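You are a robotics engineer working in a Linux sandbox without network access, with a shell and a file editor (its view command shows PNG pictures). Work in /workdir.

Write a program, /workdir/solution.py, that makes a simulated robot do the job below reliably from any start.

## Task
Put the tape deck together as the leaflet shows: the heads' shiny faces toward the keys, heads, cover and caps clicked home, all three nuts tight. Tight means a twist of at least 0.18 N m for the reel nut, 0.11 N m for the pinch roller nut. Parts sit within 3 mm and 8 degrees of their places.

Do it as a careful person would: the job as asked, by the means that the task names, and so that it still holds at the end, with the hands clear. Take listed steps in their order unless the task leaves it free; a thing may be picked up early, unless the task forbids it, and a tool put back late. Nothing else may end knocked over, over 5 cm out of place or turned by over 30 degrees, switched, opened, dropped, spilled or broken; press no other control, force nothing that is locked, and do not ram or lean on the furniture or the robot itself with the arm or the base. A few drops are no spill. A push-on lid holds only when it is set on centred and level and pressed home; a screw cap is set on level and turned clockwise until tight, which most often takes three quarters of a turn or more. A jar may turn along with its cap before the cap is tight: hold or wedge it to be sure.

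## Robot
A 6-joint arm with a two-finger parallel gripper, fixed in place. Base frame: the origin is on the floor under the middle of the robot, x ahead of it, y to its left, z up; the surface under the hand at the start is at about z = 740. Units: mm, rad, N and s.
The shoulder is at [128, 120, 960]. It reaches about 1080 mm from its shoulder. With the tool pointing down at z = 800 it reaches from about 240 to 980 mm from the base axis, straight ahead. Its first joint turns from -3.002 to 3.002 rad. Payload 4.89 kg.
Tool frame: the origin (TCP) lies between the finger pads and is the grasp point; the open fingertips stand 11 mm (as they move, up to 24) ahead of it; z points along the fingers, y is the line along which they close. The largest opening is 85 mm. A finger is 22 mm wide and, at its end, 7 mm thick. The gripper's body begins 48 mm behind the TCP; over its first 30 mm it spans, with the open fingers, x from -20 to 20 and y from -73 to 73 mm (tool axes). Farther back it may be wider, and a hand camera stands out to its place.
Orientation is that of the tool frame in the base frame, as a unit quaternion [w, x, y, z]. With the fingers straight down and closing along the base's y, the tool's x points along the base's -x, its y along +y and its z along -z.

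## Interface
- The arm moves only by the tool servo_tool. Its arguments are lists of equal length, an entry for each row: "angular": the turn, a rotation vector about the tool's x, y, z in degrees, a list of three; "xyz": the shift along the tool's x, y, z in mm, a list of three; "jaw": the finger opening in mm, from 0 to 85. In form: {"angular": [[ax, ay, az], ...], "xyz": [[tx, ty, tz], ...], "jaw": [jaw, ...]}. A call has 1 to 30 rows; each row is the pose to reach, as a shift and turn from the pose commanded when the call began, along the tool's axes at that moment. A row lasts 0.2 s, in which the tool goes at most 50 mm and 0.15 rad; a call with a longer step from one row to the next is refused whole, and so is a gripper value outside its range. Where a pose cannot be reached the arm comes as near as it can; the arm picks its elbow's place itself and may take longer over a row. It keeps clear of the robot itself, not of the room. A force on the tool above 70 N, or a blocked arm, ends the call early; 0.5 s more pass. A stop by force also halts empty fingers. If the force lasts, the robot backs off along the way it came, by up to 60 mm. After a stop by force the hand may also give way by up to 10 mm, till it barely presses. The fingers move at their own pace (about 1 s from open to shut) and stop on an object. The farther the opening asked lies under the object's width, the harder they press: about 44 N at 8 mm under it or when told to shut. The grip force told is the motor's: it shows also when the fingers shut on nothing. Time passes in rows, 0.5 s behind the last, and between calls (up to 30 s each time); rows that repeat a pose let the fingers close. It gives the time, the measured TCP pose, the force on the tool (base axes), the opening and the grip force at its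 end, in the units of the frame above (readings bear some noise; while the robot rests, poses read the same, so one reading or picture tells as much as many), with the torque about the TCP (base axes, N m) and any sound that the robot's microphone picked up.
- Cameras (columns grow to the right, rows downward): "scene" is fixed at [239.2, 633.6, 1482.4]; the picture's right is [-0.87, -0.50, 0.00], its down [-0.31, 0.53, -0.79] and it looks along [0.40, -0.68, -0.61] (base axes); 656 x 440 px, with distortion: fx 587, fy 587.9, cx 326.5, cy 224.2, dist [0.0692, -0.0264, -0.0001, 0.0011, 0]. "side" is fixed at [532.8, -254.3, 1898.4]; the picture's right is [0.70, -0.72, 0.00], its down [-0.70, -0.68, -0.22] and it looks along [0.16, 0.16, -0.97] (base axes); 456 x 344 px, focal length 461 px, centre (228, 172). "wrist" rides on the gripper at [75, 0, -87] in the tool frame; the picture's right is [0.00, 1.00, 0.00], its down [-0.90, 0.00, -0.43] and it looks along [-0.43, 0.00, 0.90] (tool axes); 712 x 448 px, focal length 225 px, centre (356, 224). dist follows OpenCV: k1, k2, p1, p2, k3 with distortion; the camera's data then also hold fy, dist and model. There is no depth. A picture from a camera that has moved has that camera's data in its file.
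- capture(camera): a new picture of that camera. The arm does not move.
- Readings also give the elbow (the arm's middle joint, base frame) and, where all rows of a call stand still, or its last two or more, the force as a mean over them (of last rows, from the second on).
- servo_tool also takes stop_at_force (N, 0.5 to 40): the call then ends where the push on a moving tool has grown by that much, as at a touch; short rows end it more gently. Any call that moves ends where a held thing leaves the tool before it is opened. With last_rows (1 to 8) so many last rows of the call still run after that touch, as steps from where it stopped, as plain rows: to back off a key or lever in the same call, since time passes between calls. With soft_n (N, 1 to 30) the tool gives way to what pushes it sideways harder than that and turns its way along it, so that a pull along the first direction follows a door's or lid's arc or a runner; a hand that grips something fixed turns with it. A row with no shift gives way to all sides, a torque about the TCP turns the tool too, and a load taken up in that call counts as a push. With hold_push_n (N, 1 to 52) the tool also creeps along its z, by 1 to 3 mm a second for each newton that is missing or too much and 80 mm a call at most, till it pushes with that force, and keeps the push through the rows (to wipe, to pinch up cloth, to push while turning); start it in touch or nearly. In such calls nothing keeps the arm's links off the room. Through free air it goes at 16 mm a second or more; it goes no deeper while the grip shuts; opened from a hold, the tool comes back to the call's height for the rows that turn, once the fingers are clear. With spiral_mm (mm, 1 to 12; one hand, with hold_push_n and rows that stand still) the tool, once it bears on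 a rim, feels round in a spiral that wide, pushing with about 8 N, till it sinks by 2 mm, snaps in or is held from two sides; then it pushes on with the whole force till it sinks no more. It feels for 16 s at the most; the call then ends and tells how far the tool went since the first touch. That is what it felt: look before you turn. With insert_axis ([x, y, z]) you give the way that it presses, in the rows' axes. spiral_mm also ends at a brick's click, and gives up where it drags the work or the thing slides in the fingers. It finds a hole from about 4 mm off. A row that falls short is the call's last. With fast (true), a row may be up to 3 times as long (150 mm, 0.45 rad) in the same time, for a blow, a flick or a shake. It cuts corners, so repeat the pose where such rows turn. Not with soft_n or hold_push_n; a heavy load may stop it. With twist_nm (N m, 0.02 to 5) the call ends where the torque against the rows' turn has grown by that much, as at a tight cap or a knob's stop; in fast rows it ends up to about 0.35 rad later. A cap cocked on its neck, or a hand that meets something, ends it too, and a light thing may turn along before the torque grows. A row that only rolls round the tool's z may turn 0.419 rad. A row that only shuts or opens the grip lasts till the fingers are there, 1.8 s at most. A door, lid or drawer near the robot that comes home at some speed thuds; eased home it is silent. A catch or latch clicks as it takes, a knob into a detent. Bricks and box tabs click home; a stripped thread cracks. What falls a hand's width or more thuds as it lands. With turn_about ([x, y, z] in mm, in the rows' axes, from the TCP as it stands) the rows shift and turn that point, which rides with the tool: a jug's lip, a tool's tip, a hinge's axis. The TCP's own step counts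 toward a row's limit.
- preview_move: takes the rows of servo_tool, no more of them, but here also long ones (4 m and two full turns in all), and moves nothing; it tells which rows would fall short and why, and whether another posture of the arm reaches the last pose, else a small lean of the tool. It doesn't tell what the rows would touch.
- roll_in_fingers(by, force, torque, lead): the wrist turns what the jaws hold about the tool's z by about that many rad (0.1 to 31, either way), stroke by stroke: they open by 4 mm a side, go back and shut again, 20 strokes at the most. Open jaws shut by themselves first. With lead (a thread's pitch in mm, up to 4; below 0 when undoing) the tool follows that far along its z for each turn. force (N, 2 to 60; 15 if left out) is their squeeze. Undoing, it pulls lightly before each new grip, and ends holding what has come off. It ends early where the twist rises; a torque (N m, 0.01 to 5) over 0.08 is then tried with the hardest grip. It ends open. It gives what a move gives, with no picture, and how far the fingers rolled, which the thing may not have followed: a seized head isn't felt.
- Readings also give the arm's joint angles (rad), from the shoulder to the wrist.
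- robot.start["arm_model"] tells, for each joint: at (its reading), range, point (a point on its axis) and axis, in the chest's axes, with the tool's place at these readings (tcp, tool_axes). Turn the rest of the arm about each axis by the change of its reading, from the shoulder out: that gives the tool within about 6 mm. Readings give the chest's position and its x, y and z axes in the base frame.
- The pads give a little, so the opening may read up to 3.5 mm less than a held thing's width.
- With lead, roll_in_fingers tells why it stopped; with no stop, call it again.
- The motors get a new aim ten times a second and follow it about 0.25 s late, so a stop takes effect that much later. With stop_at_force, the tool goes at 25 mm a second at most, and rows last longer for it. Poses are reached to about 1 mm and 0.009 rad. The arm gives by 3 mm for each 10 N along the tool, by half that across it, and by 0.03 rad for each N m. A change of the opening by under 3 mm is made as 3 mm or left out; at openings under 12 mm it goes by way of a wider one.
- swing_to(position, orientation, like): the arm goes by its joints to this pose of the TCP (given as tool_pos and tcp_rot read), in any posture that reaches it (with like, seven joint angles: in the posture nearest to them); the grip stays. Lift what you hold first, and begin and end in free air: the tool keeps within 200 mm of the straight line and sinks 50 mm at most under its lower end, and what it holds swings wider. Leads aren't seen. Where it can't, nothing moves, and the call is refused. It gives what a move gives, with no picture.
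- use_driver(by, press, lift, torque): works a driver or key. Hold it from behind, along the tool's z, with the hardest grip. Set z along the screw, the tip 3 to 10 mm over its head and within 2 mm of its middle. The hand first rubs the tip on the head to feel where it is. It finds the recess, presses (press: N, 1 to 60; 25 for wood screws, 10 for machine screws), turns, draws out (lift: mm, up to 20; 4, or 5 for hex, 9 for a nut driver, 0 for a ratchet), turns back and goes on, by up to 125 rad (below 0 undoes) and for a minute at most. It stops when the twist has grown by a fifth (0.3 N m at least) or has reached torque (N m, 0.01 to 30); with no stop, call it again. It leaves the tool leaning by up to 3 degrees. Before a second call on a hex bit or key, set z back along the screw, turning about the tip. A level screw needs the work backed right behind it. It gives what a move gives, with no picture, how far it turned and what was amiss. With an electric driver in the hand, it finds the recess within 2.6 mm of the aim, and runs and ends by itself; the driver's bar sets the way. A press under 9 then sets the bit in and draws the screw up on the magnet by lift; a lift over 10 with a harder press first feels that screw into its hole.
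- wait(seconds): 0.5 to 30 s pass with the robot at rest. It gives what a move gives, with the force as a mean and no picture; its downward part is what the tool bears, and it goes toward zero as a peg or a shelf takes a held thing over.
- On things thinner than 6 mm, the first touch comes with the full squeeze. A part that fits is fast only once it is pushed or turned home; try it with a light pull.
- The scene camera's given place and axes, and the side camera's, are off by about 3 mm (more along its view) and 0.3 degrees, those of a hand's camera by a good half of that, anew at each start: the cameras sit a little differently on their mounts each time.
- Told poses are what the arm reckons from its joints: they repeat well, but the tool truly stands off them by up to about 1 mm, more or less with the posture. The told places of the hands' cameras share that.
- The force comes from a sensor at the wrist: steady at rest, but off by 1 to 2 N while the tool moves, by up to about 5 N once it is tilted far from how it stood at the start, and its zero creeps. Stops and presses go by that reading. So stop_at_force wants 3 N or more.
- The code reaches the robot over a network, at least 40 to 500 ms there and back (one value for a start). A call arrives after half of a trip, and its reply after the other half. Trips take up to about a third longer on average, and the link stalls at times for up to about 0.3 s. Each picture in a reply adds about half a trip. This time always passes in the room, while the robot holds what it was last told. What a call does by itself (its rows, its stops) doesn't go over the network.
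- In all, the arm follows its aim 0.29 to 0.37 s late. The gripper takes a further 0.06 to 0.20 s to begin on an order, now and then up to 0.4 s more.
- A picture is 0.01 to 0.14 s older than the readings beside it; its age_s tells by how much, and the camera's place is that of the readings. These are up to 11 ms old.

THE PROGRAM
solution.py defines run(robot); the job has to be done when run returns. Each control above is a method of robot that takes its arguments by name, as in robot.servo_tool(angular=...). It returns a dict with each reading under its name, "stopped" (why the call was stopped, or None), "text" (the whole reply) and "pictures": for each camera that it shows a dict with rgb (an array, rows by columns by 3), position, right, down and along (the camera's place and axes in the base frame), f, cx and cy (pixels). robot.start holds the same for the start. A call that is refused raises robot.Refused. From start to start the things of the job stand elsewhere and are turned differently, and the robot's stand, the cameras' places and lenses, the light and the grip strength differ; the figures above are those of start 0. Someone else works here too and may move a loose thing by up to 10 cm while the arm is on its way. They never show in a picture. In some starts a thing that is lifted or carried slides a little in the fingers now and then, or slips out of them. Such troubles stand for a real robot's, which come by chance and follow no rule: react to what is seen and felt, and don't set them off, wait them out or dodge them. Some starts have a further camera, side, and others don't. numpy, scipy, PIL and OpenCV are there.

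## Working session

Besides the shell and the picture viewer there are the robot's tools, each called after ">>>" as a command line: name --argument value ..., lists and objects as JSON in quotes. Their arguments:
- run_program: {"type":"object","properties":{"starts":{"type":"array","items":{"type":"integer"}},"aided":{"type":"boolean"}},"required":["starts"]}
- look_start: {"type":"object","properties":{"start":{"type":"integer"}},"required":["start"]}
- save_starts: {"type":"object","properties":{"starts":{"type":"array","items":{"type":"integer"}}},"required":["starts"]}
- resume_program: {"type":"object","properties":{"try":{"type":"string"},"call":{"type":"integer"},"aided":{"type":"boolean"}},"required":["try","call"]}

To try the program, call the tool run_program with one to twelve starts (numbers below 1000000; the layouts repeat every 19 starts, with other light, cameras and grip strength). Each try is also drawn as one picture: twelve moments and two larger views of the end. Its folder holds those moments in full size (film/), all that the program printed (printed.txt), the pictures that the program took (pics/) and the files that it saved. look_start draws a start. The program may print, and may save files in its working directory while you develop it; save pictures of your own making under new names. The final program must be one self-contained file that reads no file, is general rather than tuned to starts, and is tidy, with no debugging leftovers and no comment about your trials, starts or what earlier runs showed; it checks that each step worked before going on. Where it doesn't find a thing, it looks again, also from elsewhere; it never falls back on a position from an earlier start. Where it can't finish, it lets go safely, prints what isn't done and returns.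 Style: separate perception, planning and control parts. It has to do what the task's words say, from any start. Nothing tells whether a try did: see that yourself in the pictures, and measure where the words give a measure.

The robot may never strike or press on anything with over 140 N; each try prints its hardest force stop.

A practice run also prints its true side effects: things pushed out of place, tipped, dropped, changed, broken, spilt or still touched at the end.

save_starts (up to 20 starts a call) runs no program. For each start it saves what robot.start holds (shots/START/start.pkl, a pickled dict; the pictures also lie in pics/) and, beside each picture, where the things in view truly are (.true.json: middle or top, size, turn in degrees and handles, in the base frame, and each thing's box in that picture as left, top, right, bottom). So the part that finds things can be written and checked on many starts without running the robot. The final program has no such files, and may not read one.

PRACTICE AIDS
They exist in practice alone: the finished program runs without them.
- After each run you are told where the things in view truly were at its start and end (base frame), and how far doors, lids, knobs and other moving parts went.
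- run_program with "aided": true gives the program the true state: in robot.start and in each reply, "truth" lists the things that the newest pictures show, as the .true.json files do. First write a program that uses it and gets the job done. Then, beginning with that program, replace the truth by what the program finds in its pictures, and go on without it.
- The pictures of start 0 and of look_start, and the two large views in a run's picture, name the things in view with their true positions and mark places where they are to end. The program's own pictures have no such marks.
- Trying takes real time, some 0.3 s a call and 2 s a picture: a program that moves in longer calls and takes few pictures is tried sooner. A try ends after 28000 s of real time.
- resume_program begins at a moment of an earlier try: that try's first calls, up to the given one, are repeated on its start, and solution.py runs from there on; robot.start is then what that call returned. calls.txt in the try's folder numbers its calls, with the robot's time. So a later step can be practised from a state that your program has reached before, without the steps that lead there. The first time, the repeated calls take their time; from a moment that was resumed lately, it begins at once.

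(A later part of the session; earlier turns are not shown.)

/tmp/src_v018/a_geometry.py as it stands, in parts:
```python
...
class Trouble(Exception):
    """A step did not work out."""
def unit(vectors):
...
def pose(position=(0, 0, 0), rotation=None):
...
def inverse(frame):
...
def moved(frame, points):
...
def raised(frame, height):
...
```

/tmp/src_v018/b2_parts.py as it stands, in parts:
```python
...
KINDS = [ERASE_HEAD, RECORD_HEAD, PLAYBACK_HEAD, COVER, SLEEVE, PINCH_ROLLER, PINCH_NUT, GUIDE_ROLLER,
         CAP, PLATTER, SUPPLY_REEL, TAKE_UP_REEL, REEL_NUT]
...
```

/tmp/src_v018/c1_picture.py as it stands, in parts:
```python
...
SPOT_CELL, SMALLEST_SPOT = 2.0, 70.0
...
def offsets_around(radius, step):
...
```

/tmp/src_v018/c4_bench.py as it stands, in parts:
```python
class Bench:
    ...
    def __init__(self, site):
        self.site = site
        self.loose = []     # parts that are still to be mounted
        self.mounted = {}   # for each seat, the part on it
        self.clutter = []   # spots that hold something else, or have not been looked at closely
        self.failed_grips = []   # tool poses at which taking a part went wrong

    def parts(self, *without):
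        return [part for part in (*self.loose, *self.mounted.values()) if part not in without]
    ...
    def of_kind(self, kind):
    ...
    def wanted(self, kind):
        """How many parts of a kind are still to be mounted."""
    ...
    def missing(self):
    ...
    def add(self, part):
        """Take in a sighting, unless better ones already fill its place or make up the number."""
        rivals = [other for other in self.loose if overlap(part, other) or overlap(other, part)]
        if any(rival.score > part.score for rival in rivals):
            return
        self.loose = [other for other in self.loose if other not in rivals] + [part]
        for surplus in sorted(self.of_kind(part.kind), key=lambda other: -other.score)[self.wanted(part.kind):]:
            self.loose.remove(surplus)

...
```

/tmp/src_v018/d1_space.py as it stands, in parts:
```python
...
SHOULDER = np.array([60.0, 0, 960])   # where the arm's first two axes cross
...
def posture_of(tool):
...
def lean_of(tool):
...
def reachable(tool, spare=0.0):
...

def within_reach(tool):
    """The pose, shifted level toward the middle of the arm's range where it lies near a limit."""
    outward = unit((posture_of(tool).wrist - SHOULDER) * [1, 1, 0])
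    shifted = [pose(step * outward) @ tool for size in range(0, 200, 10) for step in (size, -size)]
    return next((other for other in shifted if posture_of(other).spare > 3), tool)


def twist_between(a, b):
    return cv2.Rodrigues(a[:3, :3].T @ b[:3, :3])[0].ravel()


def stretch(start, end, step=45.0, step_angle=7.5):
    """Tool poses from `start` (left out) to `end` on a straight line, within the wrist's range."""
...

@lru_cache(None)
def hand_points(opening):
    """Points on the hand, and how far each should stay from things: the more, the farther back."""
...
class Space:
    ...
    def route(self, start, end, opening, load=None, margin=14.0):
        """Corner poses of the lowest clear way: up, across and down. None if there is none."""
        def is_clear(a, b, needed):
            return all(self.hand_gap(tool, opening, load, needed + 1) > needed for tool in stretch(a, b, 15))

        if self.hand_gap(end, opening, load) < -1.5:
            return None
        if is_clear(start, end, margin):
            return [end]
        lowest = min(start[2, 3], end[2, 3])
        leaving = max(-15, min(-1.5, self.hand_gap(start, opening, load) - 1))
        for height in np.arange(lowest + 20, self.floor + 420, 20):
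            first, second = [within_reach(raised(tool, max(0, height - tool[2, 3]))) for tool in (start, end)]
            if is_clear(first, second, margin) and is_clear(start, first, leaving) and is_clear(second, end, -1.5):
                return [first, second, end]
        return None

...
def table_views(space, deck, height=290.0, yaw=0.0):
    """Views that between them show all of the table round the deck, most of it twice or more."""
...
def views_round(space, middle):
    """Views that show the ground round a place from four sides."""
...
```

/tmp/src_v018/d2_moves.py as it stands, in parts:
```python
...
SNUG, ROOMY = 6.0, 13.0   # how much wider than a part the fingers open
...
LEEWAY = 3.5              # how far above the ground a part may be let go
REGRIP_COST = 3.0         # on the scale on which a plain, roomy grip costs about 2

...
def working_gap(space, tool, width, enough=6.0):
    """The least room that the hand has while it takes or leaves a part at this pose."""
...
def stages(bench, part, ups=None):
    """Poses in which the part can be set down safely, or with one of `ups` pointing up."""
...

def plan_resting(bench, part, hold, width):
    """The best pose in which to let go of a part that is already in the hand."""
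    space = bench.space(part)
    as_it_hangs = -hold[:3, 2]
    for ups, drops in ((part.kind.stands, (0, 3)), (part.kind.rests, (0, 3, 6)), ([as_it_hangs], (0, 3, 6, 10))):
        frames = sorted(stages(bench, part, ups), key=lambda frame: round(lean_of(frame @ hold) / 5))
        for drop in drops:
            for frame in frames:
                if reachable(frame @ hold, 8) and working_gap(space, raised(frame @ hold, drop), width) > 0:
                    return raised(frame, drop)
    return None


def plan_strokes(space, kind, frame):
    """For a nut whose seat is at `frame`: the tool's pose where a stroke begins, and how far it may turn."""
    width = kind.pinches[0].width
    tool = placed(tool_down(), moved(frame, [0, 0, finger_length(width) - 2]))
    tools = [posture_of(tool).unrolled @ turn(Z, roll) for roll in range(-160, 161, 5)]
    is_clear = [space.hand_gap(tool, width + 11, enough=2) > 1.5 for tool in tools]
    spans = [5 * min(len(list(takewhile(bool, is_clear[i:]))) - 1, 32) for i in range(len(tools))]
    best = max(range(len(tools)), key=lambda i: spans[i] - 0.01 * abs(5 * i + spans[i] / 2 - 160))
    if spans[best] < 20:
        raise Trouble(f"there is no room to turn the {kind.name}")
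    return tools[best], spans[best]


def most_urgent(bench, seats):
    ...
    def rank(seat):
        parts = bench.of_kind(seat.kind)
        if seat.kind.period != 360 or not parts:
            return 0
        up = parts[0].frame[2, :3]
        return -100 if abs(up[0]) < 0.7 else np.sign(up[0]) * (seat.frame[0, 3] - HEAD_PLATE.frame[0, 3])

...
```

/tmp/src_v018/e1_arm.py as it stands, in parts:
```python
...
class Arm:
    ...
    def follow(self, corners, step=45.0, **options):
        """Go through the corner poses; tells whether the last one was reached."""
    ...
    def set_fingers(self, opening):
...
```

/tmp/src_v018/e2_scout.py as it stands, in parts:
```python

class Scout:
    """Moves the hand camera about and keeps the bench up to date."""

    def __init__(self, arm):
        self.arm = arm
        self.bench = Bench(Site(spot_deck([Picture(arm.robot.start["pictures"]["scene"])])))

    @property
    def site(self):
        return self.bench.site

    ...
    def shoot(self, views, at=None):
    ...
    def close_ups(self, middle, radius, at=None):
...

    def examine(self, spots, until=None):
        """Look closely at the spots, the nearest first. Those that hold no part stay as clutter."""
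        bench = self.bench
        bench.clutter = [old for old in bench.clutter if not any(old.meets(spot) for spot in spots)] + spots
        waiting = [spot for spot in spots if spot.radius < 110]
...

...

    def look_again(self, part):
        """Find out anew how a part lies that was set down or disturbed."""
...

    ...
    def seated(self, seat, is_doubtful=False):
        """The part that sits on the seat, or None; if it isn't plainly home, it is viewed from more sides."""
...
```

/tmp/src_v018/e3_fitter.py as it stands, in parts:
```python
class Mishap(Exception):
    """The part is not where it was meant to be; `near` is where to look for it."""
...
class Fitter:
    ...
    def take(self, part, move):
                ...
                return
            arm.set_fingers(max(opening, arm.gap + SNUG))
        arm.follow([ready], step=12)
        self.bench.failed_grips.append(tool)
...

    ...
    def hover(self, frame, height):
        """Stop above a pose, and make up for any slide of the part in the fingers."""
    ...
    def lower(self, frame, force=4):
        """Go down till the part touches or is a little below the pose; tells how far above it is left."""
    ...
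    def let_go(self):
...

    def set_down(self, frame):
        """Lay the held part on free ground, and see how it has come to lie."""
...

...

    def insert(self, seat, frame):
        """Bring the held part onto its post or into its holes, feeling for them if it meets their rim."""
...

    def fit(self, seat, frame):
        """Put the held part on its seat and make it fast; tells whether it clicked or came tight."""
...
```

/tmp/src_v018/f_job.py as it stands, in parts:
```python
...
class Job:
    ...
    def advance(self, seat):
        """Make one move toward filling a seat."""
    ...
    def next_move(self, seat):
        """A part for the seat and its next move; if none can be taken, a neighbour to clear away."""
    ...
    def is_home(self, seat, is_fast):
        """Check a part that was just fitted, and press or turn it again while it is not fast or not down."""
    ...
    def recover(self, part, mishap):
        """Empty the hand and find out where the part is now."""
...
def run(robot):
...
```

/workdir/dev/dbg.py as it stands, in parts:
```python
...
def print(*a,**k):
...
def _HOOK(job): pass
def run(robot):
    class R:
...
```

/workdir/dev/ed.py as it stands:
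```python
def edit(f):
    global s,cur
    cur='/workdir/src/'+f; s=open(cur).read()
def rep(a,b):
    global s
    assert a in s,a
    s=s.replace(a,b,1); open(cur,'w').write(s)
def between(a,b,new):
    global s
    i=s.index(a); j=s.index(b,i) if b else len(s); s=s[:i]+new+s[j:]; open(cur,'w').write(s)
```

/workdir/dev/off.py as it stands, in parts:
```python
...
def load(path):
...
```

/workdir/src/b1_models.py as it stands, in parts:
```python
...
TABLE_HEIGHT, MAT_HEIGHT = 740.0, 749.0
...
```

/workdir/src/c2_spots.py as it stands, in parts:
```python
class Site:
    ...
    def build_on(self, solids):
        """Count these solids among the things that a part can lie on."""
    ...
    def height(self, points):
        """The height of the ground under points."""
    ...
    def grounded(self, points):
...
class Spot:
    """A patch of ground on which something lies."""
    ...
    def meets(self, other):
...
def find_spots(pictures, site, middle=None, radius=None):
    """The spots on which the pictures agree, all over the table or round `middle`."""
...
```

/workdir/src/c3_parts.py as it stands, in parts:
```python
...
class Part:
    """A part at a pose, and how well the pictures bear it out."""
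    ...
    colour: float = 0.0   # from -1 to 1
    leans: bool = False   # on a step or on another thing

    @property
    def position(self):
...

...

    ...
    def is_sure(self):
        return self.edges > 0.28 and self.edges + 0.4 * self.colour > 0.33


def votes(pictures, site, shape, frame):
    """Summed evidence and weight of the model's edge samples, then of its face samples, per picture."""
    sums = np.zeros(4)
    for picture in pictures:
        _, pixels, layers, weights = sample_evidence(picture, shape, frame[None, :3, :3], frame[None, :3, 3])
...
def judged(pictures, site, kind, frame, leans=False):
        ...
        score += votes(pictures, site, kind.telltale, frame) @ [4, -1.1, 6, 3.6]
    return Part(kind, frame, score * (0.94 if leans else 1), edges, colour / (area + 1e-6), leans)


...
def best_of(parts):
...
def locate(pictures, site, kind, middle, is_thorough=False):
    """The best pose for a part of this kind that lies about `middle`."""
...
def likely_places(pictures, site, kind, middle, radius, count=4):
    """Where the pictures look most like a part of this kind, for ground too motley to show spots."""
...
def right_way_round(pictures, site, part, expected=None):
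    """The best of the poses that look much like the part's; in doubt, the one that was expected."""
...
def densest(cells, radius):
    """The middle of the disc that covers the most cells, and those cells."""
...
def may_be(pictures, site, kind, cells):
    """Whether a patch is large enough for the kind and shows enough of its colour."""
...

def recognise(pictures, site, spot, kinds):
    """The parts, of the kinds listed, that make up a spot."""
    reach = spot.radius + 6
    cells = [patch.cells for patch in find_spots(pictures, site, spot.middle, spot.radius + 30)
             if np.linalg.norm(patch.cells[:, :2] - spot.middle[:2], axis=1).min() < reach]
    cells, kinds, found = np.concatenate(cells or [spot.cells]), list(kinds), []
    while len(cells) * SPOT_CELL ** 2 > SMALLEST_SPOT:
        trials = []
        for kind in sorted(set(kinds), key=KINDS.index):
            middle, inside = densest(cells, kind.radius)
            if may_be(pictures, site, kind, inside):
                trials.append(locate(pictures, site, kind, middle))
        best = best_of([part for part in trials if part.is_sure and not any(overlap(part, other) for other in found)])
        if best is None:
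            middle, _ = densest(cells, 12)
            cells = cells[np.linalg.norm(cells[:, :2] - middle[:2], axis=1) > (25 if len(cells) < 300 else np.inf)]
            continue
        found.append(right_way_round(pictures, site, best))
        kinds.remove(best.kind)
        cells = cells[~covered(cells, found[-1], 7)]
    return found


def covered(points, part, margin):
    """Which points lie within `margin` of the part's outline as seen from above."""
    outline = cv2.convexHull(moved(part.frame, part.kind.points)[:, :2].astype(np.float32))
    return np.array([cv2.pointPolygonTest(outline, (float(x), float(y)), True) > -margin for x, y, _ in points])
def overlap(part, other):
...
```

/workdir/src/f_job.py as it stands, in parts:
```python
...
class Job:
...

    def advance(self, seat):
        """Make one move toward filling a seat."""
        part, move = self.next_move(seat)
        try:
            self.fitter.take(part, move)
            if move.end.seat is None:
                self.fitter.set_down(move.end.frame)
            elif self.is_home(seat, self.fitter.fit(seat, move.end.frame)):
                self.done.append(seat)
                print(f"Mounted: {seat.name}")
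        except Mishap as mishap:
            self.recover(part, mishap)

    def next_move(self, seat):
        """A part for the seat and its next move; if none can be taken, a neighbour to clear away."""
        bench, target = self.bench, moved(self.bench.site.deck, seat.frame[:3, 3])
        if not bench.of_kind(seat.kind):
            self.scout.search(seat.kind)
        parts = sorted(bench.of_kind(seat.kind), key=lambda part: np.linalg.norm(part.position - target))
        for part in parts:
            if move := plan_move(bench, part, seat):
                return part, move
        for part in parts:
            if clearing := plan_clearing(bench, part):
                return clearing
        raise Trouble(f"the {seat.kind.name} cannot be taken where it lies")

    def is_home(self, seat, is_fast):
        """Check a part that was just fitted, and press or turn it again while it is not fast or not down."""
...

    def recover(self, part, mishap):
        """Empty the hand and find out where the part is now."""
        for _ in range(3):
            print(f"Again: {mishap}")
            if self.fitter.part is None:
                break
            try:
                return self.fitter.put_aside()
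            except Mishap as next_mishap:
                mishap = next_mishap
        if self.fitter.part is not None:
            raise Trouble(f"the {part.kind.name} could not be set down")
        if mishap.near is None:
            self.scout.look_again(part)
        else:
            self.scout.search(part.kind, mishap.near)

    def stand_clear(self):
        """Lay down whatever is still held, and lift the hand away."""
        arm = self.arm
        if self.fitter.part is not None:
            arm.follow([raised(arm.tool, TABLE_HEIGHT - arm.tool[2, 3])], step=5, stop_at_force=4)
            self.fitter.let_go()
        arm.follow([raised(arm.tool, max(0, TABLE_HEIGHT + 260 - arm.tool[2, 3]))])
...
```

View /tmp/a.png

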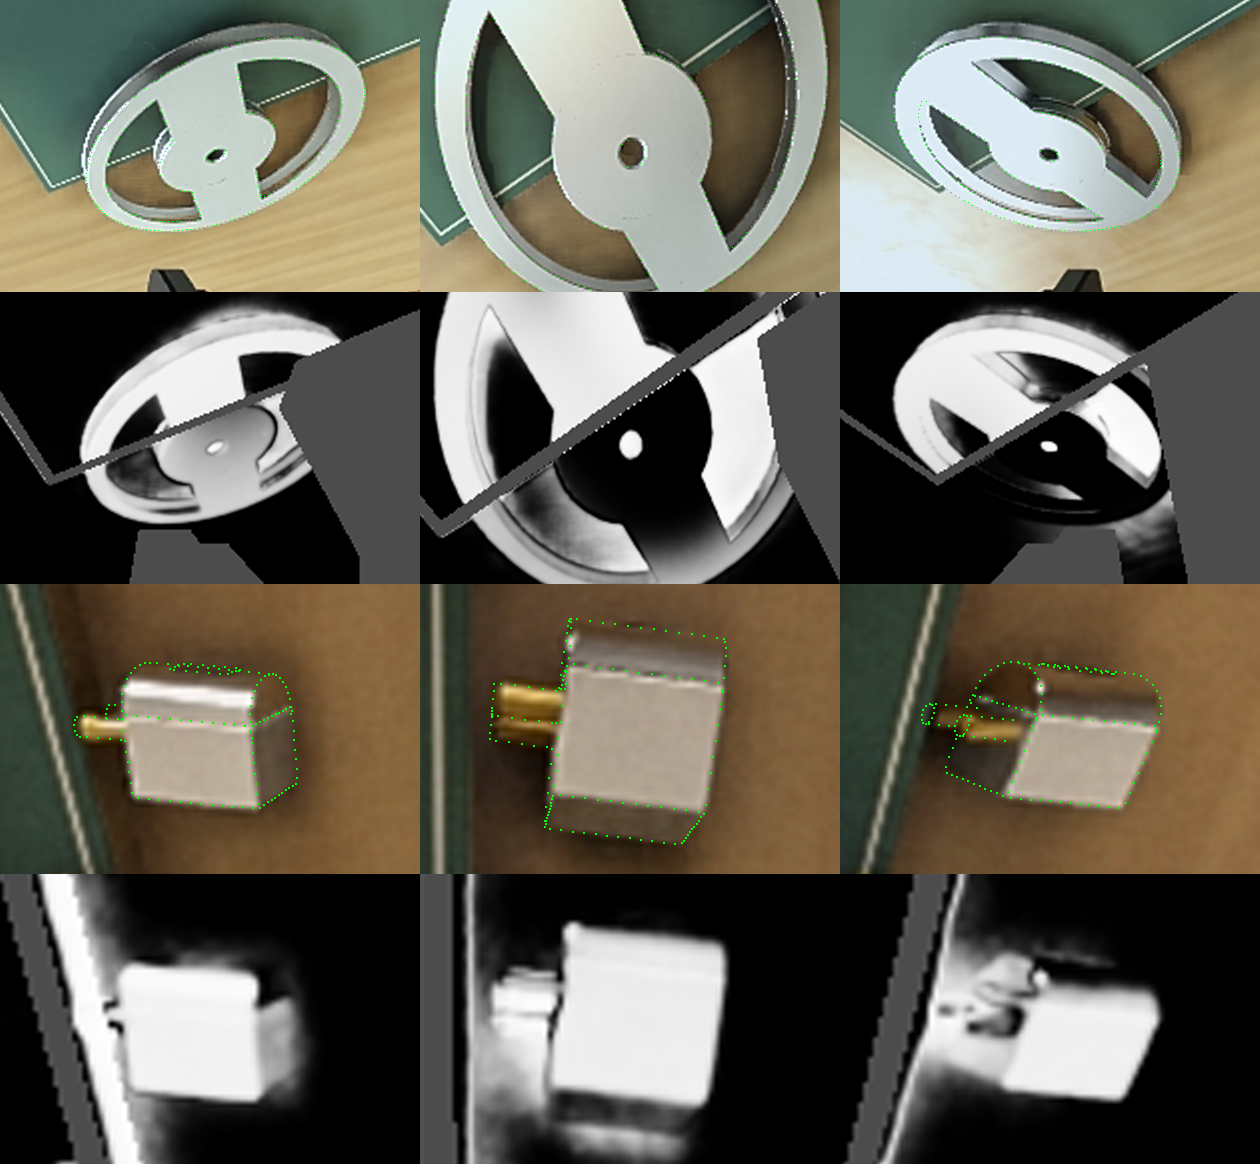

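```bash
cd /workdir && python - <<'E'
exec(open('dev/ed.py').read())
edit('c3_parts.py')
between("def recognise(","def covered(",'''def recognise(pictures, site, spot, kinds):
    """The parts, of the kinds listed, that make up a spot."""
    reach = spot.radius + 6
    cells = [patch.cells for patch in find_spots(pictures, site, spot.middle, spot.radius + 30)
             if np.linalg.norm(patch.cells[:, :2] - spot.middle[:2], axis=1).min() < reach]
    cells, kinds, found = np.concatenate(cells or [spot.cells]), list(kinds), []
    while len(cells) * SPOT_CELL ** 2 > SMALLEST_SPOT:
        trials = []
        for kind in sorted(set(kinds), key=KINDS.index):
            middle, inside = densest(cells, kind.radius)
            if may_be(pictures, site, kind, inside):
                trials.append(locate(pictures, site, kind, middle))
            if kind.radius > 50 and abs(kind.radius - spot.radius) < 15 and not found:
                trials.append(locate(pictures, site, kind, spot.middle))   # large things fool the ground's colour
        best = best_of([part for part in trials if part.is_sure and not any(overlap(part, other) for other in found)])
        if best is None:
            middle, _ = densest(cells, 12)
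            cells = cells[np.linalg.norm(cells[:, :2] - middle[:2], axis=1) > (25 if len(cells) < 300 else np.inf)]
            continue
        found.append(right_way_round(pictures, site, best))
        kinds.remove(best.kind)
        cells = cells[~covered(cells, found[-1], 7)]
    return found


''')
E
export OMP_NUM_THREADS=1 OPENBLAS_NUM_THREADS=1; sed -i "s/^    print('  spots'.*//" dev/t37.py; (python dev/t37.py 018_start31 017_start20 017_start25 015_start0 015_start21 > /tmp/r1.txt 2>&1 & python dev/t37.py 017_start28 015_start26 015_start46 015_start68 015_start93 > /tmp/r2.txt 2>&1; wait); cat /tmp/r1.txt /tmp/r2.txt; python - <<'E'
import pickle,glob,numpy as np,collections
D=collections.defaultdict(list)
for f in glob.glob('/tmp/rec_*.pkl'):
    for r in pickle.load(open(f,'rb')): D[r[0]].append(r[1:])
for k,v in D.items():
    v=np.array(v,float); g=v[v[:,0]==0]; print(f'{k:18s}',len(g),*[f'{n} '+'/'.join(f'{x:.2f}' for x in np.percentile(g[:,i],[0,10,50])) for i,n in ((1,'s'),(2,'e'),(3,'c'),(4,'r'))],'bad',v[v[:,0]>0][:,1:5].round(2).tolist())
E
```

```text
   BAD 71 erase head | supply reel [917. 250. 749.] [103.8 -51.8  -6.1] 90 0 s50 e0.33 c0.30 r0.30 7.4s
018_start31 missing [('pinch roller', [514.0, 0.0, 746.0])] 117s 19
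017_start20 missing [] 84s 17
017_start25 missing [] 103s 17
015_start0 missing [] 87s 17
015_start21 missing [] 92s 17
017_start28 missing [('record head', [437.0, 345.0, 748.0])] 86s 17
015_start26 missing [] 86s 17
015_start46 missing [] 86s 17
015_start68 missing [] 81s 17
015_start93 missing [('reel nut', [507.0, -149.0, 748.0])] 75s 18
roller cap         39 s 58.67/79.44/98.31 e 0.36/0.46/0.55 c 0.51/0.56/0.64 r 0.53/0.73/0.92 bad [[46.01, 0.39, -0.06, 0.56]]
reel nut           39 s 114.30/121.92/143.43 e 0.36/0.40/0.49 c 0.37/0.51/0.70 r 0.60/0.65/0.78 bad []
head cover         19 s 421.00/470.71/567.52 e 0.52/0.54/0.61 c 0.02/0.10/0.49 r 0.44/0.53/0.72 bad []
reel platter       38 s 270.33/326.14/361.08 e 0.44/0.54/0.58 c 0.45/0.59/0.67 r 0.60/0.73/0.81 bad []
take-up reel       19 s 826.40/1212.84/1350.89 e 0.60/0.62/0.70 c 0.08/0.51/0.64 r 0.52/0.76/0.84 bad []
pinch roller nut   19 s 60.38/74.79/99.61 e 0.45/0.49/0.57 c -0.16/0.32/0.56 r 0.60/0.66/0.87 bad []
guide roller       39 s 70.80/95.51/119.57 e 0.47/0.53/0.57 c 0.01/0.31/0.66 r 0.58/0.76/0.94 bad []
pinch roller       19 s 119.02/138.28/147.77 e 0.53/0.55/0.62 c 0.11/0.14/0.23 r 0.60/0.68/0.74 bad []
record head        19 s 132.01/144.92/170.43 e 0.40/0.43/0.49 c 0.38/0.51/0.65 r 0.87/0.94/1.13 bad []
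erase head         18 s 111.85/118.93/154.36 e 0.35/0.44/0.49 c -0.07/0.27/0.45 r 0.71/0.76/0.99 bad [[49.99, 0.33, 0.3, 0.3]]
capstan sleeve     20 s 54.98/59.87/73.20 e 0.48/0.50/0.57 c -0.07/0.09/0.44 r 0.77/0.85/1.03 bad []
playback head      19 s 117.94/129.66/170.27 e 0.40/0.45/0.51 c 0.23/0.40/0.59 r 0.78/0.86/1.09 bad []
supply reel        19 s 1168.74/1330.98/1485.65 e 0.69/0.69/0.74 c 0.44/0.51/0.73 r 0.71/0.80/0.93 bad []
```

```bash
cd /workdir && python - <<'E'
exec(open('dev/ed.py').read())
edit('c3_parts.py')
rep("""    leans: bool = False   # on a step or on another thing
""","""    leans: bool = False   # on a step or on another thing
    clarity: float = 0.0  # the score for its size; about 1 for a part in plain view
""")
rep("""        return self.edges > 0.28 and self.edges + 0.4 * self.colour > 0.33
""","""        return self.edges > 0.28 and self.edges + 0.4 * self.colour > 0.33

    @property
    def is_plain(self):
        \"\"\"Sure enough even where no spot has pointed to it.\"\"\"
        return self.edges > 0.36 and self.clarity > 0.48
""")
rep("""    return Part(kind, frame, score * (0.94 if leans else 1), edges, colour / (area + 1e-6), leans)""",
"""    return Part(kind, frame, score * (0.94 if leans else 1), edges, colour / (area + 1e-6), leans,
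                score / (area + edge_length / 2 + 1e-6))""")
rep("if part.is_sure and not any(overlap(part, other) for other in found)])","if part.is_sure and part.clarity > 0.33\n                        and not any(overlap(part, other) for other in found)])")
edit('c4_bench.py')
rep("""        self.failed_grips = []   # tool poses at which taking a part went wrong
""","""        self.failed_grips = []   # tool poses at which taking a part went wrong
        self.empty_places = []   # where the fingers shut on nothing
""")
rep("""        if any(rival.score > part.score for rival in rivals):
            return
""","""        is_mirage = sum(np.linalg.norm(place - part.position) < 8 for place in self.empty_places) > 2
        if is_mirage or any(rival.score > part.score for rival in rivals):
            return
""")
edit('d1_space.py')
between("def within_reach","def twist_between",'''def within_reach(tool, spare=3.0):
    """The pose, shifted level toward the middle of the arm's range where it lies near a limit."""
    outward = unit((posture_of(tool).wrist - SHOULDER) * [1, 1, 0])
    shifted = [pose(step * outward) @ tool for size in range(0, 250, 10) for step in (size, -size)]
    return next((other for other in shifted if posture_of(other).spare > spare), tool)


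''')
rep("@lru_cache(None)\ndef hand_points",'''def detour(start, end):
    """A pose to pass through, in a list, if the straight way between two poses leaves the arm's range."""
    worst = min(stretch(start, end, 15), key=lambda tool: posture_of(tool).spare)
    return [] if posture_of(worst).spare > 0.5 else [within_reach(worst, 10)]


@lru_cache(None)
def hand_points''')
rep("""            if is_clear(first, second, margin) and is_clear(start, first, leaving) and is_clear(second, end, -1.5):
                return [first, second, end]
""","""            across = [first, *detour(first, second), second]
            if (all(is_clear(a, b, margin) for a, b in zip(across, across[1:]))
                    and is_clear(start, first, leaving) and is_clear(second, end, -1.5)):
                return across + [end]
""")
edit('d2_moves.py')
between("def plan_resting","def plan_strokes",'''def plan_resting(bench, part, hold, width, tool):
    """The best pose in which to let go of a part that is in the hand, which now stands at `tool`."""
    space, load = bench.space(part), moved(inverse(hold), part.kind.points)
    as_it_hangs = -hold[:3, 2]
    for ups, drops in ((part.kind.stands, (0, 3)), (part.kind.rests, (0, 3, 6)), ([as_it_hangs], (0, 3, 6, 10))):
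        frames = sorted(stages(bench, part, ups), key=lambda frame: round(lean_of(frame @ hold) / 5))
        for frame in [raised(frame, drop) for drop in drops for frame in frames]:
            if (reachable(frame @ hold, 8) and working_gap(space, frame @ hold, width) > 0
                    and space.route(tool, raised(frame @ hold, HOVER), width, load)):
                return frame
    return None


''')
rep("REGRIP_COST = 3.0 ","HOVER = 22.0              # the height from which a part is lowered onto the ground\nREGRIP_COST = 3.0 ")
rep("""        parts = bench.of_kind(seat.kind)
        if seat.kind.period""","""        parts = bench.of_kind(seat.kind)
        if any(bench.site.height(part.position[None])[0] > MAT_HEIGHT + 50 for part in parts):
            return -200   # it lies on the deck, in the way of the others
        if seat.kind.period""")
edit('e2_scout.py')
between("    def examine(","    def look_again",'''    def examine(self, spots, sought=None):
        """Look closely at the spots, the nearest first. Those that hold no part stay as clutter.

        If one kind is sought, it is tried in all kinds of poses, and finding it ends the work.
        """
        bench, known = self.bench, len(self.bench.of_kind(sought))
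        bench.clutter = [old for old in bench.clutter if not any(old.meets(spot) for spot in spots)] + spots
        cloths = [spot for spot in bench.clutter if spot.radius >= 110]
        waiting = [spot for spot in spots if spot not in cloths]
        while waiting and not (sought and self.has_found(sought, known)):
            spot = min(waiting, key=lambda spot: np.linalg.norm(spot.middle - self.arm.tool[:3, 3]))
            waiting.remove(spot)
            if any(covered(spot.cells, part, 8).mean() > 0.8 for part in bench.parts()):
                bench.clutter.remove(spot)
                continue
            pictures = self.close_ups(spot.middle, spot.radius)
            if len(pictures) < 2:
                continue
            parts = recognise(pictures, self.site, spot, [kind for kind in KINDS for _ in range(bench.wanted(kind))])
            for part in parts:
                bench.add(part)
            is_explained = bool(parts) or (sought and self.try_hard(pictures, sought, spot.middle))
            if is_explained or not find_spots(pictures, self.site, spot.middle, spot.radius + 4):
                bench.clutter.remove(spot)
        if not bench.missing():
            bench.clutter = [spot for spot in bench.clutter if spot.radius > 80]

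    def has_found(self, kind, known):
        return len(self.bench.of_kind(kind)) > known or kind not in self.bench.missing()

    def try_hard(self, pictures, kind, middle):
        """Try a kind of part at a place however it may be tilted; tells whether it is plainly there."""
        part = right_way_round(pictures, self.site, locate(pictures, self.site, kind, middle, is_thorough=True))
        is_there = part.is_plain and not any(overlap(part, other) for other in self.bench.mounted.values())
        if is_there:
            self.bench.add(part)
        return is_there

    def search_round(self, kind, place):
        """Look for a part round a place: for spots on plain ground, then for its shape on any ground."""
        known, middle = len(self.bench.of_kind(kind)), self.site.grounded(place[None])[0]
        overview = self.shoot(views_round(self.bench.space(), middle))
        self.examine(find_spots(overview, self.site, middle, SEARCH_RADIUS), kind)
        if not self.has_found(kind, known):
            for likely in likely_places(overview, self.site, kind, middle, SEARCH_RADIUS):
                pictures = self.close_ups(likely, kind.radius)
                if len(pictures) > 1 and self.try_hard(pictures, kind, likely) and self.has_found(kind, known):
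                    break

    def search_table(self, kind, height, yaw):
        overview = self.shoot(table_views(self.bench.space(), self.site.deck, height, yaw))
        self.examine(find_spots(overview, self.site), kind)

    def search(self, kind, near=None):
        """Look for a part: round `near`, all over the table, on the deck, and on the table from another side."""
        known = len(self.bench.of_kind(kind))
        for sweep, *where in ((self.search_round, near), (self.search_table, 290, 0),
                              (self.search_round, self.site.deck[:3, 3]), (self.search_table, 220, 50)):
            if where[0] is not None:
                sweep(kind, *where)
                if self.has_found(kind, known):
                    return
        raise Trouble(f"the {kind.name} was not found")

''')
rep("\n\nclass Scout:","\n\nSEARCH_RADIUS = 170.0\n\n\nclass Scout:")
edit('e3_fitter.py')
rep("""            arm.set_fingers(max(opening, arm.gap + SNUG))
""","""            if arm.gap < 4:
                self.bench.empty_places.append(part.position)
            arm.set_fingers(max(opening, arm.gap + SNUG))
""")
between("    def set_down(","    def insert(",'''    def set_down(self, frame, slack=9.0):
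        """Lay the held part on free ground, which it may meet up to `slack` early, and see how it has come to lie."""
        part = Part(self.part.kind, frame)
        self.hover(frame, HOVER)
        if self.lower(frame) > slack:
            self.arm.follow([raised(self.arm.tool, 25)], step=12)
            self.bench.clutter.append(Spot(frame[:3, 3] + offsets_around(part.kind.radius + 15, 4)))
            raise Mishap(f"something lies where the {part.kind.name} was to be set down")
        self.let_go()
        self.bench.loose.append(part)
        self.scout.look_again(part)

    def put_aside(self):
        """Get rid of the held part at any free place."""
        frame = plan_resting(self.bench, self.part, self.hold, self.width, self.arm.tool)
        if frame is None:
            raise Mishap(f"there is no free place for the {self.part.kind.name}")
        self.set_down(frame, HOVER)

    def lay_down(self):
        """Lower the held part onto whatever is under it and let go; tells where that was."""
        self.arm.follow([raised(self.arm.tool, TABLE_HEIGHT - self.arm.tool[2, 3])], step=4, stop_at_force=4)
        place = (self.arm.tool @ inverse(self.hold))[:3, 3]
        self.let_go()
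        return place

''')
edit('f_job.py')
between("    def advance(","    def next_move",'''    def advance(self, seat):
        """Make one move toward filling a seat."""
        part, move = self.next_move(seat)
        try:
            self.fitter.take(part, move)
            if move.end.seat is None:
                self.fitter.set_down(move.end.frame)
            elif self.is_home(seat, self.mount(seat, move.end.frame)):
                self.done.append(seat)
                self.bench.site.build_on(self.bench.mounted[seat].solids)
                print(f"Mounted: {seat.name}")
        except Mishap as mishap:
            self.recover(part, mishap)

    def mount(self, seat, frame):
        """Fit the held part; tells whether it is fast. One that slips out over its seat may have landed on it."""
        try:
            return self.fitter.fit(seat, frame)
        except Mishap as mishap:
            if mishap.near is None or np.linalg.norm((mishap.near - frame[:3, 3])[:2]) > 20:
                raise
            seen = self.scout.seated(seat, is_doubtful=True)
            if seen is None or seen.edges < 0.42:
                raise
        self.bench.mounted[seat] = Part(seat.kind, frame)
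        return not (seat.clicks or seat.twist)

''')
between("    def recover(","def run(",'''    def recover(self, part, mishap):
        """Empty the hand and find out where the part is now."""
        print(f"Again: {mishap}")
        near = mishap.near
        if self.fitter.part is not None:
            try:
                return self.fitter.put_aside()
            except Mishap as next_mishap:
                print(f"Again: {next_mishap}")
                near = next_mishap.near if self.fitter.part is None else self.fitter.lay_down()
        if near is None:
            self.scout.look_again(part)
        else:
            self.scout.search(part.kind, near)

    def stand_clear(self):
        """Lay down whatever is still held, and lift the hand away."""
        if self.fitter.part is not None:
            self.fitter.lay_down()
        self.arm.follow([raised(self.arm.tool, max(0, TABLE_HEIGHT + 260 - self.arm.tool[2, 3]))])


''')
E
sh build.sh dev/dbg.py; grep -n "plan_resting\|\.examine(" dev/*.py | head; cat dev/t28.py
```

```text
2402 solution.py
exec(open('/workdir/dev/lib.py').read())
r=Run('015_start21'); b=r.bench(315)
for n in ('pinch roller nut','left reel nut'):
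    if 'reel' in n: b=r.bench(505)
    t,sp=plan_strokes(b.space(),SEAT[n].kind,b.site.deck@SEAT[n].frame); print(n,sp,roll_of(t),heading((inverse(b.site.deck)@t)[:3,1]))
# false positives on empty seats
worst={}
for d in ('015_start21','015_start46'):
    r=Run(d); done={}
    for l in open(r.d+'/log.txt'):
        if 'Mounted:' in l: done[l.split('Mounted: ')[1].strip()]=int(l.split()[0])
    for l in open(r.d+'/log.txt'):
        if 'on_seat' in l:
            n=int(l.split(' pic ')[1].split()[0]); p=r.pic(n)
            for name,c in done.items():
                seat=SEAT[name]; F=p.bench.site.deck@seat.frame
                if c>p.call+20 and np.linalg.norm(p.eye-F[:3,3])<190 and p.sees(F[None,:3,3]).all():
                    q=on_seat([p],p.bench.site,seat); worst.setdefault(seat.kind.name,[]).append(round(q.edges+.4*q.colour,2) if q.edges>.28 else round(q.edges,2))
for k,v in worst.items(): print(k,len(v),sorted(v)[-4:])
```

```bash
cd /workdir; ls; ls src dev runs | head -150; wc -l src/*.py; cat build.sh
```

```text
build.sh
dev
dump.py
pics
runs
shots
solution.py
src
start0
dev:
cal0.npy
cal0.py
dbg.py
e1.py
e2.py
e3.py
e4.py
e5.py
e6.py
e7.py
ed.py
g1.py
g2.py
lg.sh
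lib.py
m1.py
m2.py
m3.py
m4.py
mont.py
off.py
slides.py
t1.py
t10.py
t11.py
t12.py
t13.py
t14.py
t15.py
t16.py
t17.py
t18.py
t2.py
t20.py
t21.py
t22.py
t23.py
t24.py
t25.py
t26.py
t27.py
t28.py
t3.py
t30.py
t31.py
t32.py
t33.py
t34.py
t35.py
t36.py
t37.py
t38.py
t39.py
t4.py
t5.py
t6.py
t7.py
t8.py
t9.py
t_deck.py
x_data.py
x_nut.py
xl2.py
xlib.py

runs:
002_start1
003_start0
004_start0
005_start0
006_start0
007_start0
008_start0
009_start0
010_start0
010_start13
010_start7
010_start8
011_start0
011_start1
011_start11
011_start13
011_start15
011_start17
011_start2
011_start3
011_start4
011_start7
011_start8
011_start9
013_start0
014_start0
014_start1
014_start13
014_start5
014_start6
014_start7
015_start0
015_start21
015_start26
015_start46
015_start68
015_start93
016_start0
017_start20
017_start22
017_start23
017_start24
017_start25
017_start28
018_start29
018_start31
018_start32
018_start33
018_start34
018_start35
018_start37

src:
a_geometry.py
b1_models.py
b2_parts.py
c1_picture.py
c2_spots.py
c3_parts.py
c4_bench.py
d1_space.py
d2_moves.py
e1_arm.py
e2_scout.py
e3_fitter.py
f_job.py
   281 src/a_geometry.py
    87 src/b1_models.py
   185 src/b2_parts.py
   255 src/c1_picture.py
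   124 src/c2_spots.py
   307 src/c3_parts.py
    42 src/c4_bench.py
   226 src/d1_space.py
   290 src/d2_moves.py
    85 src/e1_arm.py
   160 src/e2_scout.py
   167 src/e3_fitter.py
   122 src/f_job.py
  2331 total
cd /workdir; cat src/*.py "$@" > solution.py; python -m pyflakes solution.py 2>/dev/null; python -c "import ast;ast.parse(open('/workdir/solution.py').read())"; wc -l solution.py
```

```bash
cd /workdir; cat src/f_job.py src/e2_scout.py
```

```text
# =====================================================================================
# The job
# =====================================================================================

MOST_MOVES = 14   # for one part, regrips and fresh attempts included


class Job:
    def __init__(self, robot):
        self.arm = Arm(robot)
        self.scout = Scout(self.arm)
        self.bench = self.scout.bench
        self.fitter = Fitter(self.arm, self.scout)
        self.done = []

    def assemble(self):
        self.scout.set_up()
        for step in STEPS:
            moves = dict.fromkeys(step, 0)
            while seats := [seat for seat in step if seat not in self.done]:
                seat = most_urgent(self.bench, seats)
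                moves[seat] += 1
                if moves[seat] > MOST_MOVES:
                    raise Trouble(f"the {seat.name} could not be mounted")
                self.advance(seat)

    def advance(self, seat):
        """Make one move toward filling a seat."""
        part, move = self.next_move(seat)
        try:
            self.fitter.take(part, move)
            if move.end.seat is None:
                self.fitter.set_down(move.end.frame)
            elif self.is_home(seat, self.mount(seat, move.end.frame)):
                self.done.append(seat)
                self.bench.site.build_on(self.bench.mounted[seat].solids)
                print(f"Mounted: {seat.name}")
        except Mishap as mishap:
            self.recover(part, mishap)

    def mount(self, seat, frame):
        """Fit the held part; tells whether it is fast. One that slips out over its seat may have landed on it."""
        try:
            return self.fitter.fit(seat, frame)
        except Mishap as mishap:
            if mishap.near is None or np.linalg.norm((mishap.near - frame[:3, 3])[:2]) > 20:
                raise
            seen = self.scout.seated(seat, is_doubtful=True)
            if seen is None or seen.edges < 0.42:
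                raise
        self.bench.mounted[seat] = Part(seat.kind, frame)
        return not (seat.clicks or seat.twist)

    def next_move(self, seat):
        """A part for the seat and its next move; if none can be taken, a neighbour to clear away."""
        bench, target = self.bench, moved(self.bench.site.deck, seat.frame[:3, 3])
        if not bench.of_kind(seat.kind):
            self.scout.search(seat.kind)
        parts = sorted(bench.of_kind(seat.kind), key=lambda part: np.linalg.norm(part.position - target))
        for part in parts:
            if move := plan_move(bench, part, seat):
                return part, move
        for part in parts:
            if clearing := plan_clearing(bench, part):
                return clearing
        raise Trouble(f"the {seat.kind.name} cannot be taken where it lies")

    def is_home(self, seat, is_fast):
        """Check a part that was just fitted, and press or turn it again while it is not fast or not down."""
        frame = self.bench.site.deck @ seat.frame
        for attempt in range(3):
            seen = self.scout.seated(seat, is_doubtful=attempt > 0 and not is_fast)
            if seen is None:
                break
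            rise, tilt = seen.position[2] - frame[2, 3], angle_between(seen.frame[:3, 2], Z)
            if rise < 2 and tilt < 6 and (is_fast or (seat.clicks and attempt == 2 and rise < 1.3)):
                return True
            if attempt == 2 or tilt > 30 or not (seat.clicks or seat.twist):
                break
            is_fast = self.fitter.press(seat) if seat.clicks else self.fitter.tighten(seat, max(rise, 0))
        if seat.twist and seen is not None and rise < seat.travel - 2.5:
            raise Trouble(f"the {seat.name} does not come tight")
        del self.bench.mounted[seat]
        if seen is None:
            raise Mishap(f"the {seat.name} is not on its seat", frame[:3, 3])
        print(f"The {seat.name} is not home yet")
        self.bench.loose.append(seen)
        return False

    def recover(self, part, mishap):
        """Empty the hand and find out where the part is now."""
        print(f"Again: {mishap}")
        near = mishap.near
        if self.fitter.part is not None:
            try:
                return self.fitter.put_aside()
            except Mishap as next_mishap:
                print(f"Again: {next_mishap}")
                near = next_mishap.near if self.fitter.part is None else self.fitter.lay_down()
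        if near is None:
            self.scout.look_again(part)
        else:
            self.scout.search(part.kind, near)

    def stand_clear(self):
        """Lay down whatever is still held, and lift the hand away."""
        if self.fitter.part is not None:
            self.fitter.lay_down()
        self.arm.follow([raised(self.arm.tool, max(0, TABLE_HEIGHT + 260 - self.arm.tool[2, 3]))])


def run(robot):
    job = Job(robot)
    try:
        job.assemble()
    except (Trouble, robot.Refused) as trouble:
        print(f"Stopped: {trouble}")
    job.stand_clear()
    left = [seat.name for step in STEPS for seat in step if seat not in job.done]
    print("Not done: " + ", ".join(left) if left else "The tape deck is together.")


SEARCH_RADIUS = 170.0


class Scout:
    """Moves the hand camera about and keeps the bench up to date."""

    def __init__(self, arm):
        self.arm = arm
        self.bench = Bench(Site(spot_deck([Picture(arm.robot.start["pictures"]["scene"])])))

    @property
    def site(self):
        return self.bench.site

    def look(self, at=None):
        """A picture in which all known parts but `at` count as being in the way."""
        picture = self.arm.look()
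        picture.blockers += [self.site.case] + [solid for part in self.bench.parts(at) for solid in part.solids]
        return picture

    def shoot(self, views, at=None):
        pictures = []
        for view in views:
            if self.arm.travel(self.bench.space(), view, WIDEST):
                pictures.append(self.look(at))
        return pictures

    def close_ups(self, middle, radius, at=None):
        return self.shoot(close_views(self.bench.space(), self.site, middle, radius, self.arm.tool), at)

    def set_up(self):
        """Find the deck, learn how the hand camera sits, and find the parts."""
        pictures = self.find_deck()
        overview = self.shoot(table_views(self.bench.space(), self.site.deck))
        self.calibrate(pictures + overview)
        self.examine(find_spots(overview, self.site))

    def find_deck(self):
        for _ in range(3):
            pictures = self.shoot(deck_views(self.bench.space(), self.site.deck))
            if len(pictures) > 2 and self.calibrate(pictures) > 0.5:
                return pictures
            cameras = [self.arm.robot.capture(camera=name)["pictures"][name] for name in self.arm.robot.start["pictures"]]
            self.bench.site = Site(spot_deck(pictures + [Picture(data) for data in cameras]))
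        raise Trouble("the deck was not found")

    def calibrate(self, pictures):
        """Set the site and the camera's mount from the pictures; tells how well the deck fits them."""
        deck, self.arm.mount = calibrate(pictures, self.site.deck)
        fit = edge_fit(pictures, DECK, deck)
        self.bench.site = Site(deck, white_of(pictures[:4], deck))
        for picture in pictures:
            picture.blockers[-1] = self.site.case
            picture.tidy()
        return fit

    def examine(self, spots, sought=None):
        """Look closely at the spots, the nearest first. Those that hold no part stay as clutter.

        If one kind is sought, it is tried in all kinds of poses, and finding it ends the work.
        """
        bench, known = self.bench, len(self.bench.of_kind(sought))
        bench.clutter = [old for old in bench.clutter if not any(old.meets(spot) for spot in spots)] + spots
        cloths = [spot for spot in bench.clutter if spot.radius >= 110]
        waiting = [spot for spot in spots if spot not in cloths]
        while waiting and not (sought and self.has_found(sought, known)):
            spot = min(waiting, key=lambda spot: np.linalg.norm(spot.middle - self.arm.tool[:3, 3]))
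            waiting.remove(spot)
            if any(covered(spot.cells, part, 8).mean() > 0.8 for part in bench.parts()):
                bench.clutter.remove(spot)
                continue
            pictures = self.close_ups(spot.middle, spot.radius)
            if len(pictures) < 2:
                continue
            parts = recognise(pictures, self.site, spot, [kind for kind in KINDS for _ in range(bench.wanted(kind))])
            for part in parts:
                bench.add(part)
            is_explained = bool(parts) or (sought and self.try_hard(pictures, sought, spot.middle))
            if is_explained or not find_spots(pictures, self.site, spot.middle, spot.radius + 4):
                bench.clutter.remove(spot)
        if not bench.missing():
            bench.clutter = [spot for spot in bench.clutter if spot.radius > 80]

    def has_found(self, kind, known):
        return len(self.bench.of_kind(kind)) > known or kind not in self.bench.missing()

    def try_hard(self, pictures, kind, middle):
        """Try a kind of part at a place however it may be tilted; tells whether it is plainly there."""
        part = right_way_round(pictures, self.site, locate(pictures, self.site, kind, middle, is_thorough=True))
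        is_there = part.is_plain and not any(overlap(part, other) for other in self.bench.mounted.values())
        if is_there:
            self.bench.add(part)
        return is_there

    def search_round(self, kind, place):
        """Look for a part round a place: for spots on plain ground, then for its shape on any ground."""
        known, middle = len(self.bench.of_kind(kind)), self.site.grounded(place[None])[0]
        overview = self.shoot(views_round(self.bench.space(), middle))
        self.examine(find_spots(overview, self.site, middle, SEARCH_RADIUS), kind)
        if not self.has_found(kind, known):
            for likely in likely_places(overview, self.site, kind, middle, SEARCH_RADIUS):
                pictures = self.close_ups(likely, kind.radius)
                if len(pictures) > 1 and self.try_hard(pictures, kind, likely) and self.has_found(kind, known):
                    break

    def search_table(self, kind, height, yaw):
        overview = self.shoot(table_views(self.bench.space(), self.site.deck, height, yaw))
        self.examine(find_spots(overview, self.site), kind)

    def search(self, kind, near=None):
        """Look for a part: round `near`, all over the table, on the deck, and on the table from another side."""
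        known = len(self.bench.of_kind(kind))
        for sweep, *where in ((self.search_round, near), (self.search_table, 290, 0),
                              (self.search_round, self.site.deck[:3, 3]), (self.search_table, 220, 50)):
            if where[0] is not None:
                sweep(kind, *where)
                if self.has_found(kind, known):
                    return
        raise Trouble(f"the {kind.name} was not found")

    def look_again(self, part):
        """Find out anew how a part lies that was set down or disturbed."""
        pictures = self.close_ups(part.position, part.kind.radius, part)
        self.bench.forget(part)
        seen = locate(pictures, self.site, part.kind, part.position) if len(pictures) > 1 else None
        if seen is not None and seen.is_sure:
            self.bench.add(right_way_round(pictures, self.site, seen, part.frame))
        else:
            self.search(part.kind, part.position)

    def is_still_there(self, part):
        picture = self.look(part)
        seen = refitted([picture], self.site, part.kind, part.frame)
        aside = cross(seen.position - part.position, unit(part.position - picture.eye))
        return (seen.is_sure or seen.edges > 0.34) and np.linalg.norm(aside) < 3

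    def held(self, part, hold):
        """The tool's pose in the frame of the part that it carries, after a look at the fingers."""
        tool, picture = self.arm.tool, self.look(part)
        seen = in_fingers(picture, self.site, part.kind, tool, tool @ inverse(hold))
        picture.blockers += seen.solids
        error = moved(deck_in_view(picture, self.site) @ inverse(self.site.deck), seen.position) - seen.position
        expected = tool @ inverse(hold)
        has_swung = angle_between(seen.frame[:3, 2], expected[:3, 2]) > 5
        frame = placed(seen.frame if has_swung else expected, seen.position - error)
        return inverse(frame) @ tool if seen.edges > 0.3 else hold

    def seated(self, seat, is_doubtful=False):
        """The part that sits on the seat, or None; if it isn't plainly home, it is viewed from more sides."""
        frame, part = self.site.deck @ seat.frame, self.bench.mounted.get(seat)
        seen = on_seat([self.look(part)], self.site, seat)
        if is_doubtful or not (seen.is_sure and abs(seen.position[2] - frame[2, 3]) < 1.5):
            pictures = self.close_ups(frame[:3, 3], seat.kind.radius, part)
            seen = on_seat(pictures, self.site, seat) if pictures else seen
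            if is_doubtful and seen.is_sure and seat.kind.telltale is not None:
                twins = [judged(pictures, self.site, seat.kind, seen.frame @ turn(axis, 180)) for axis in (X, Y)]
                seen.frame = best_of([seen] + twins).frame
        return seen if seen.is_sure else None
```

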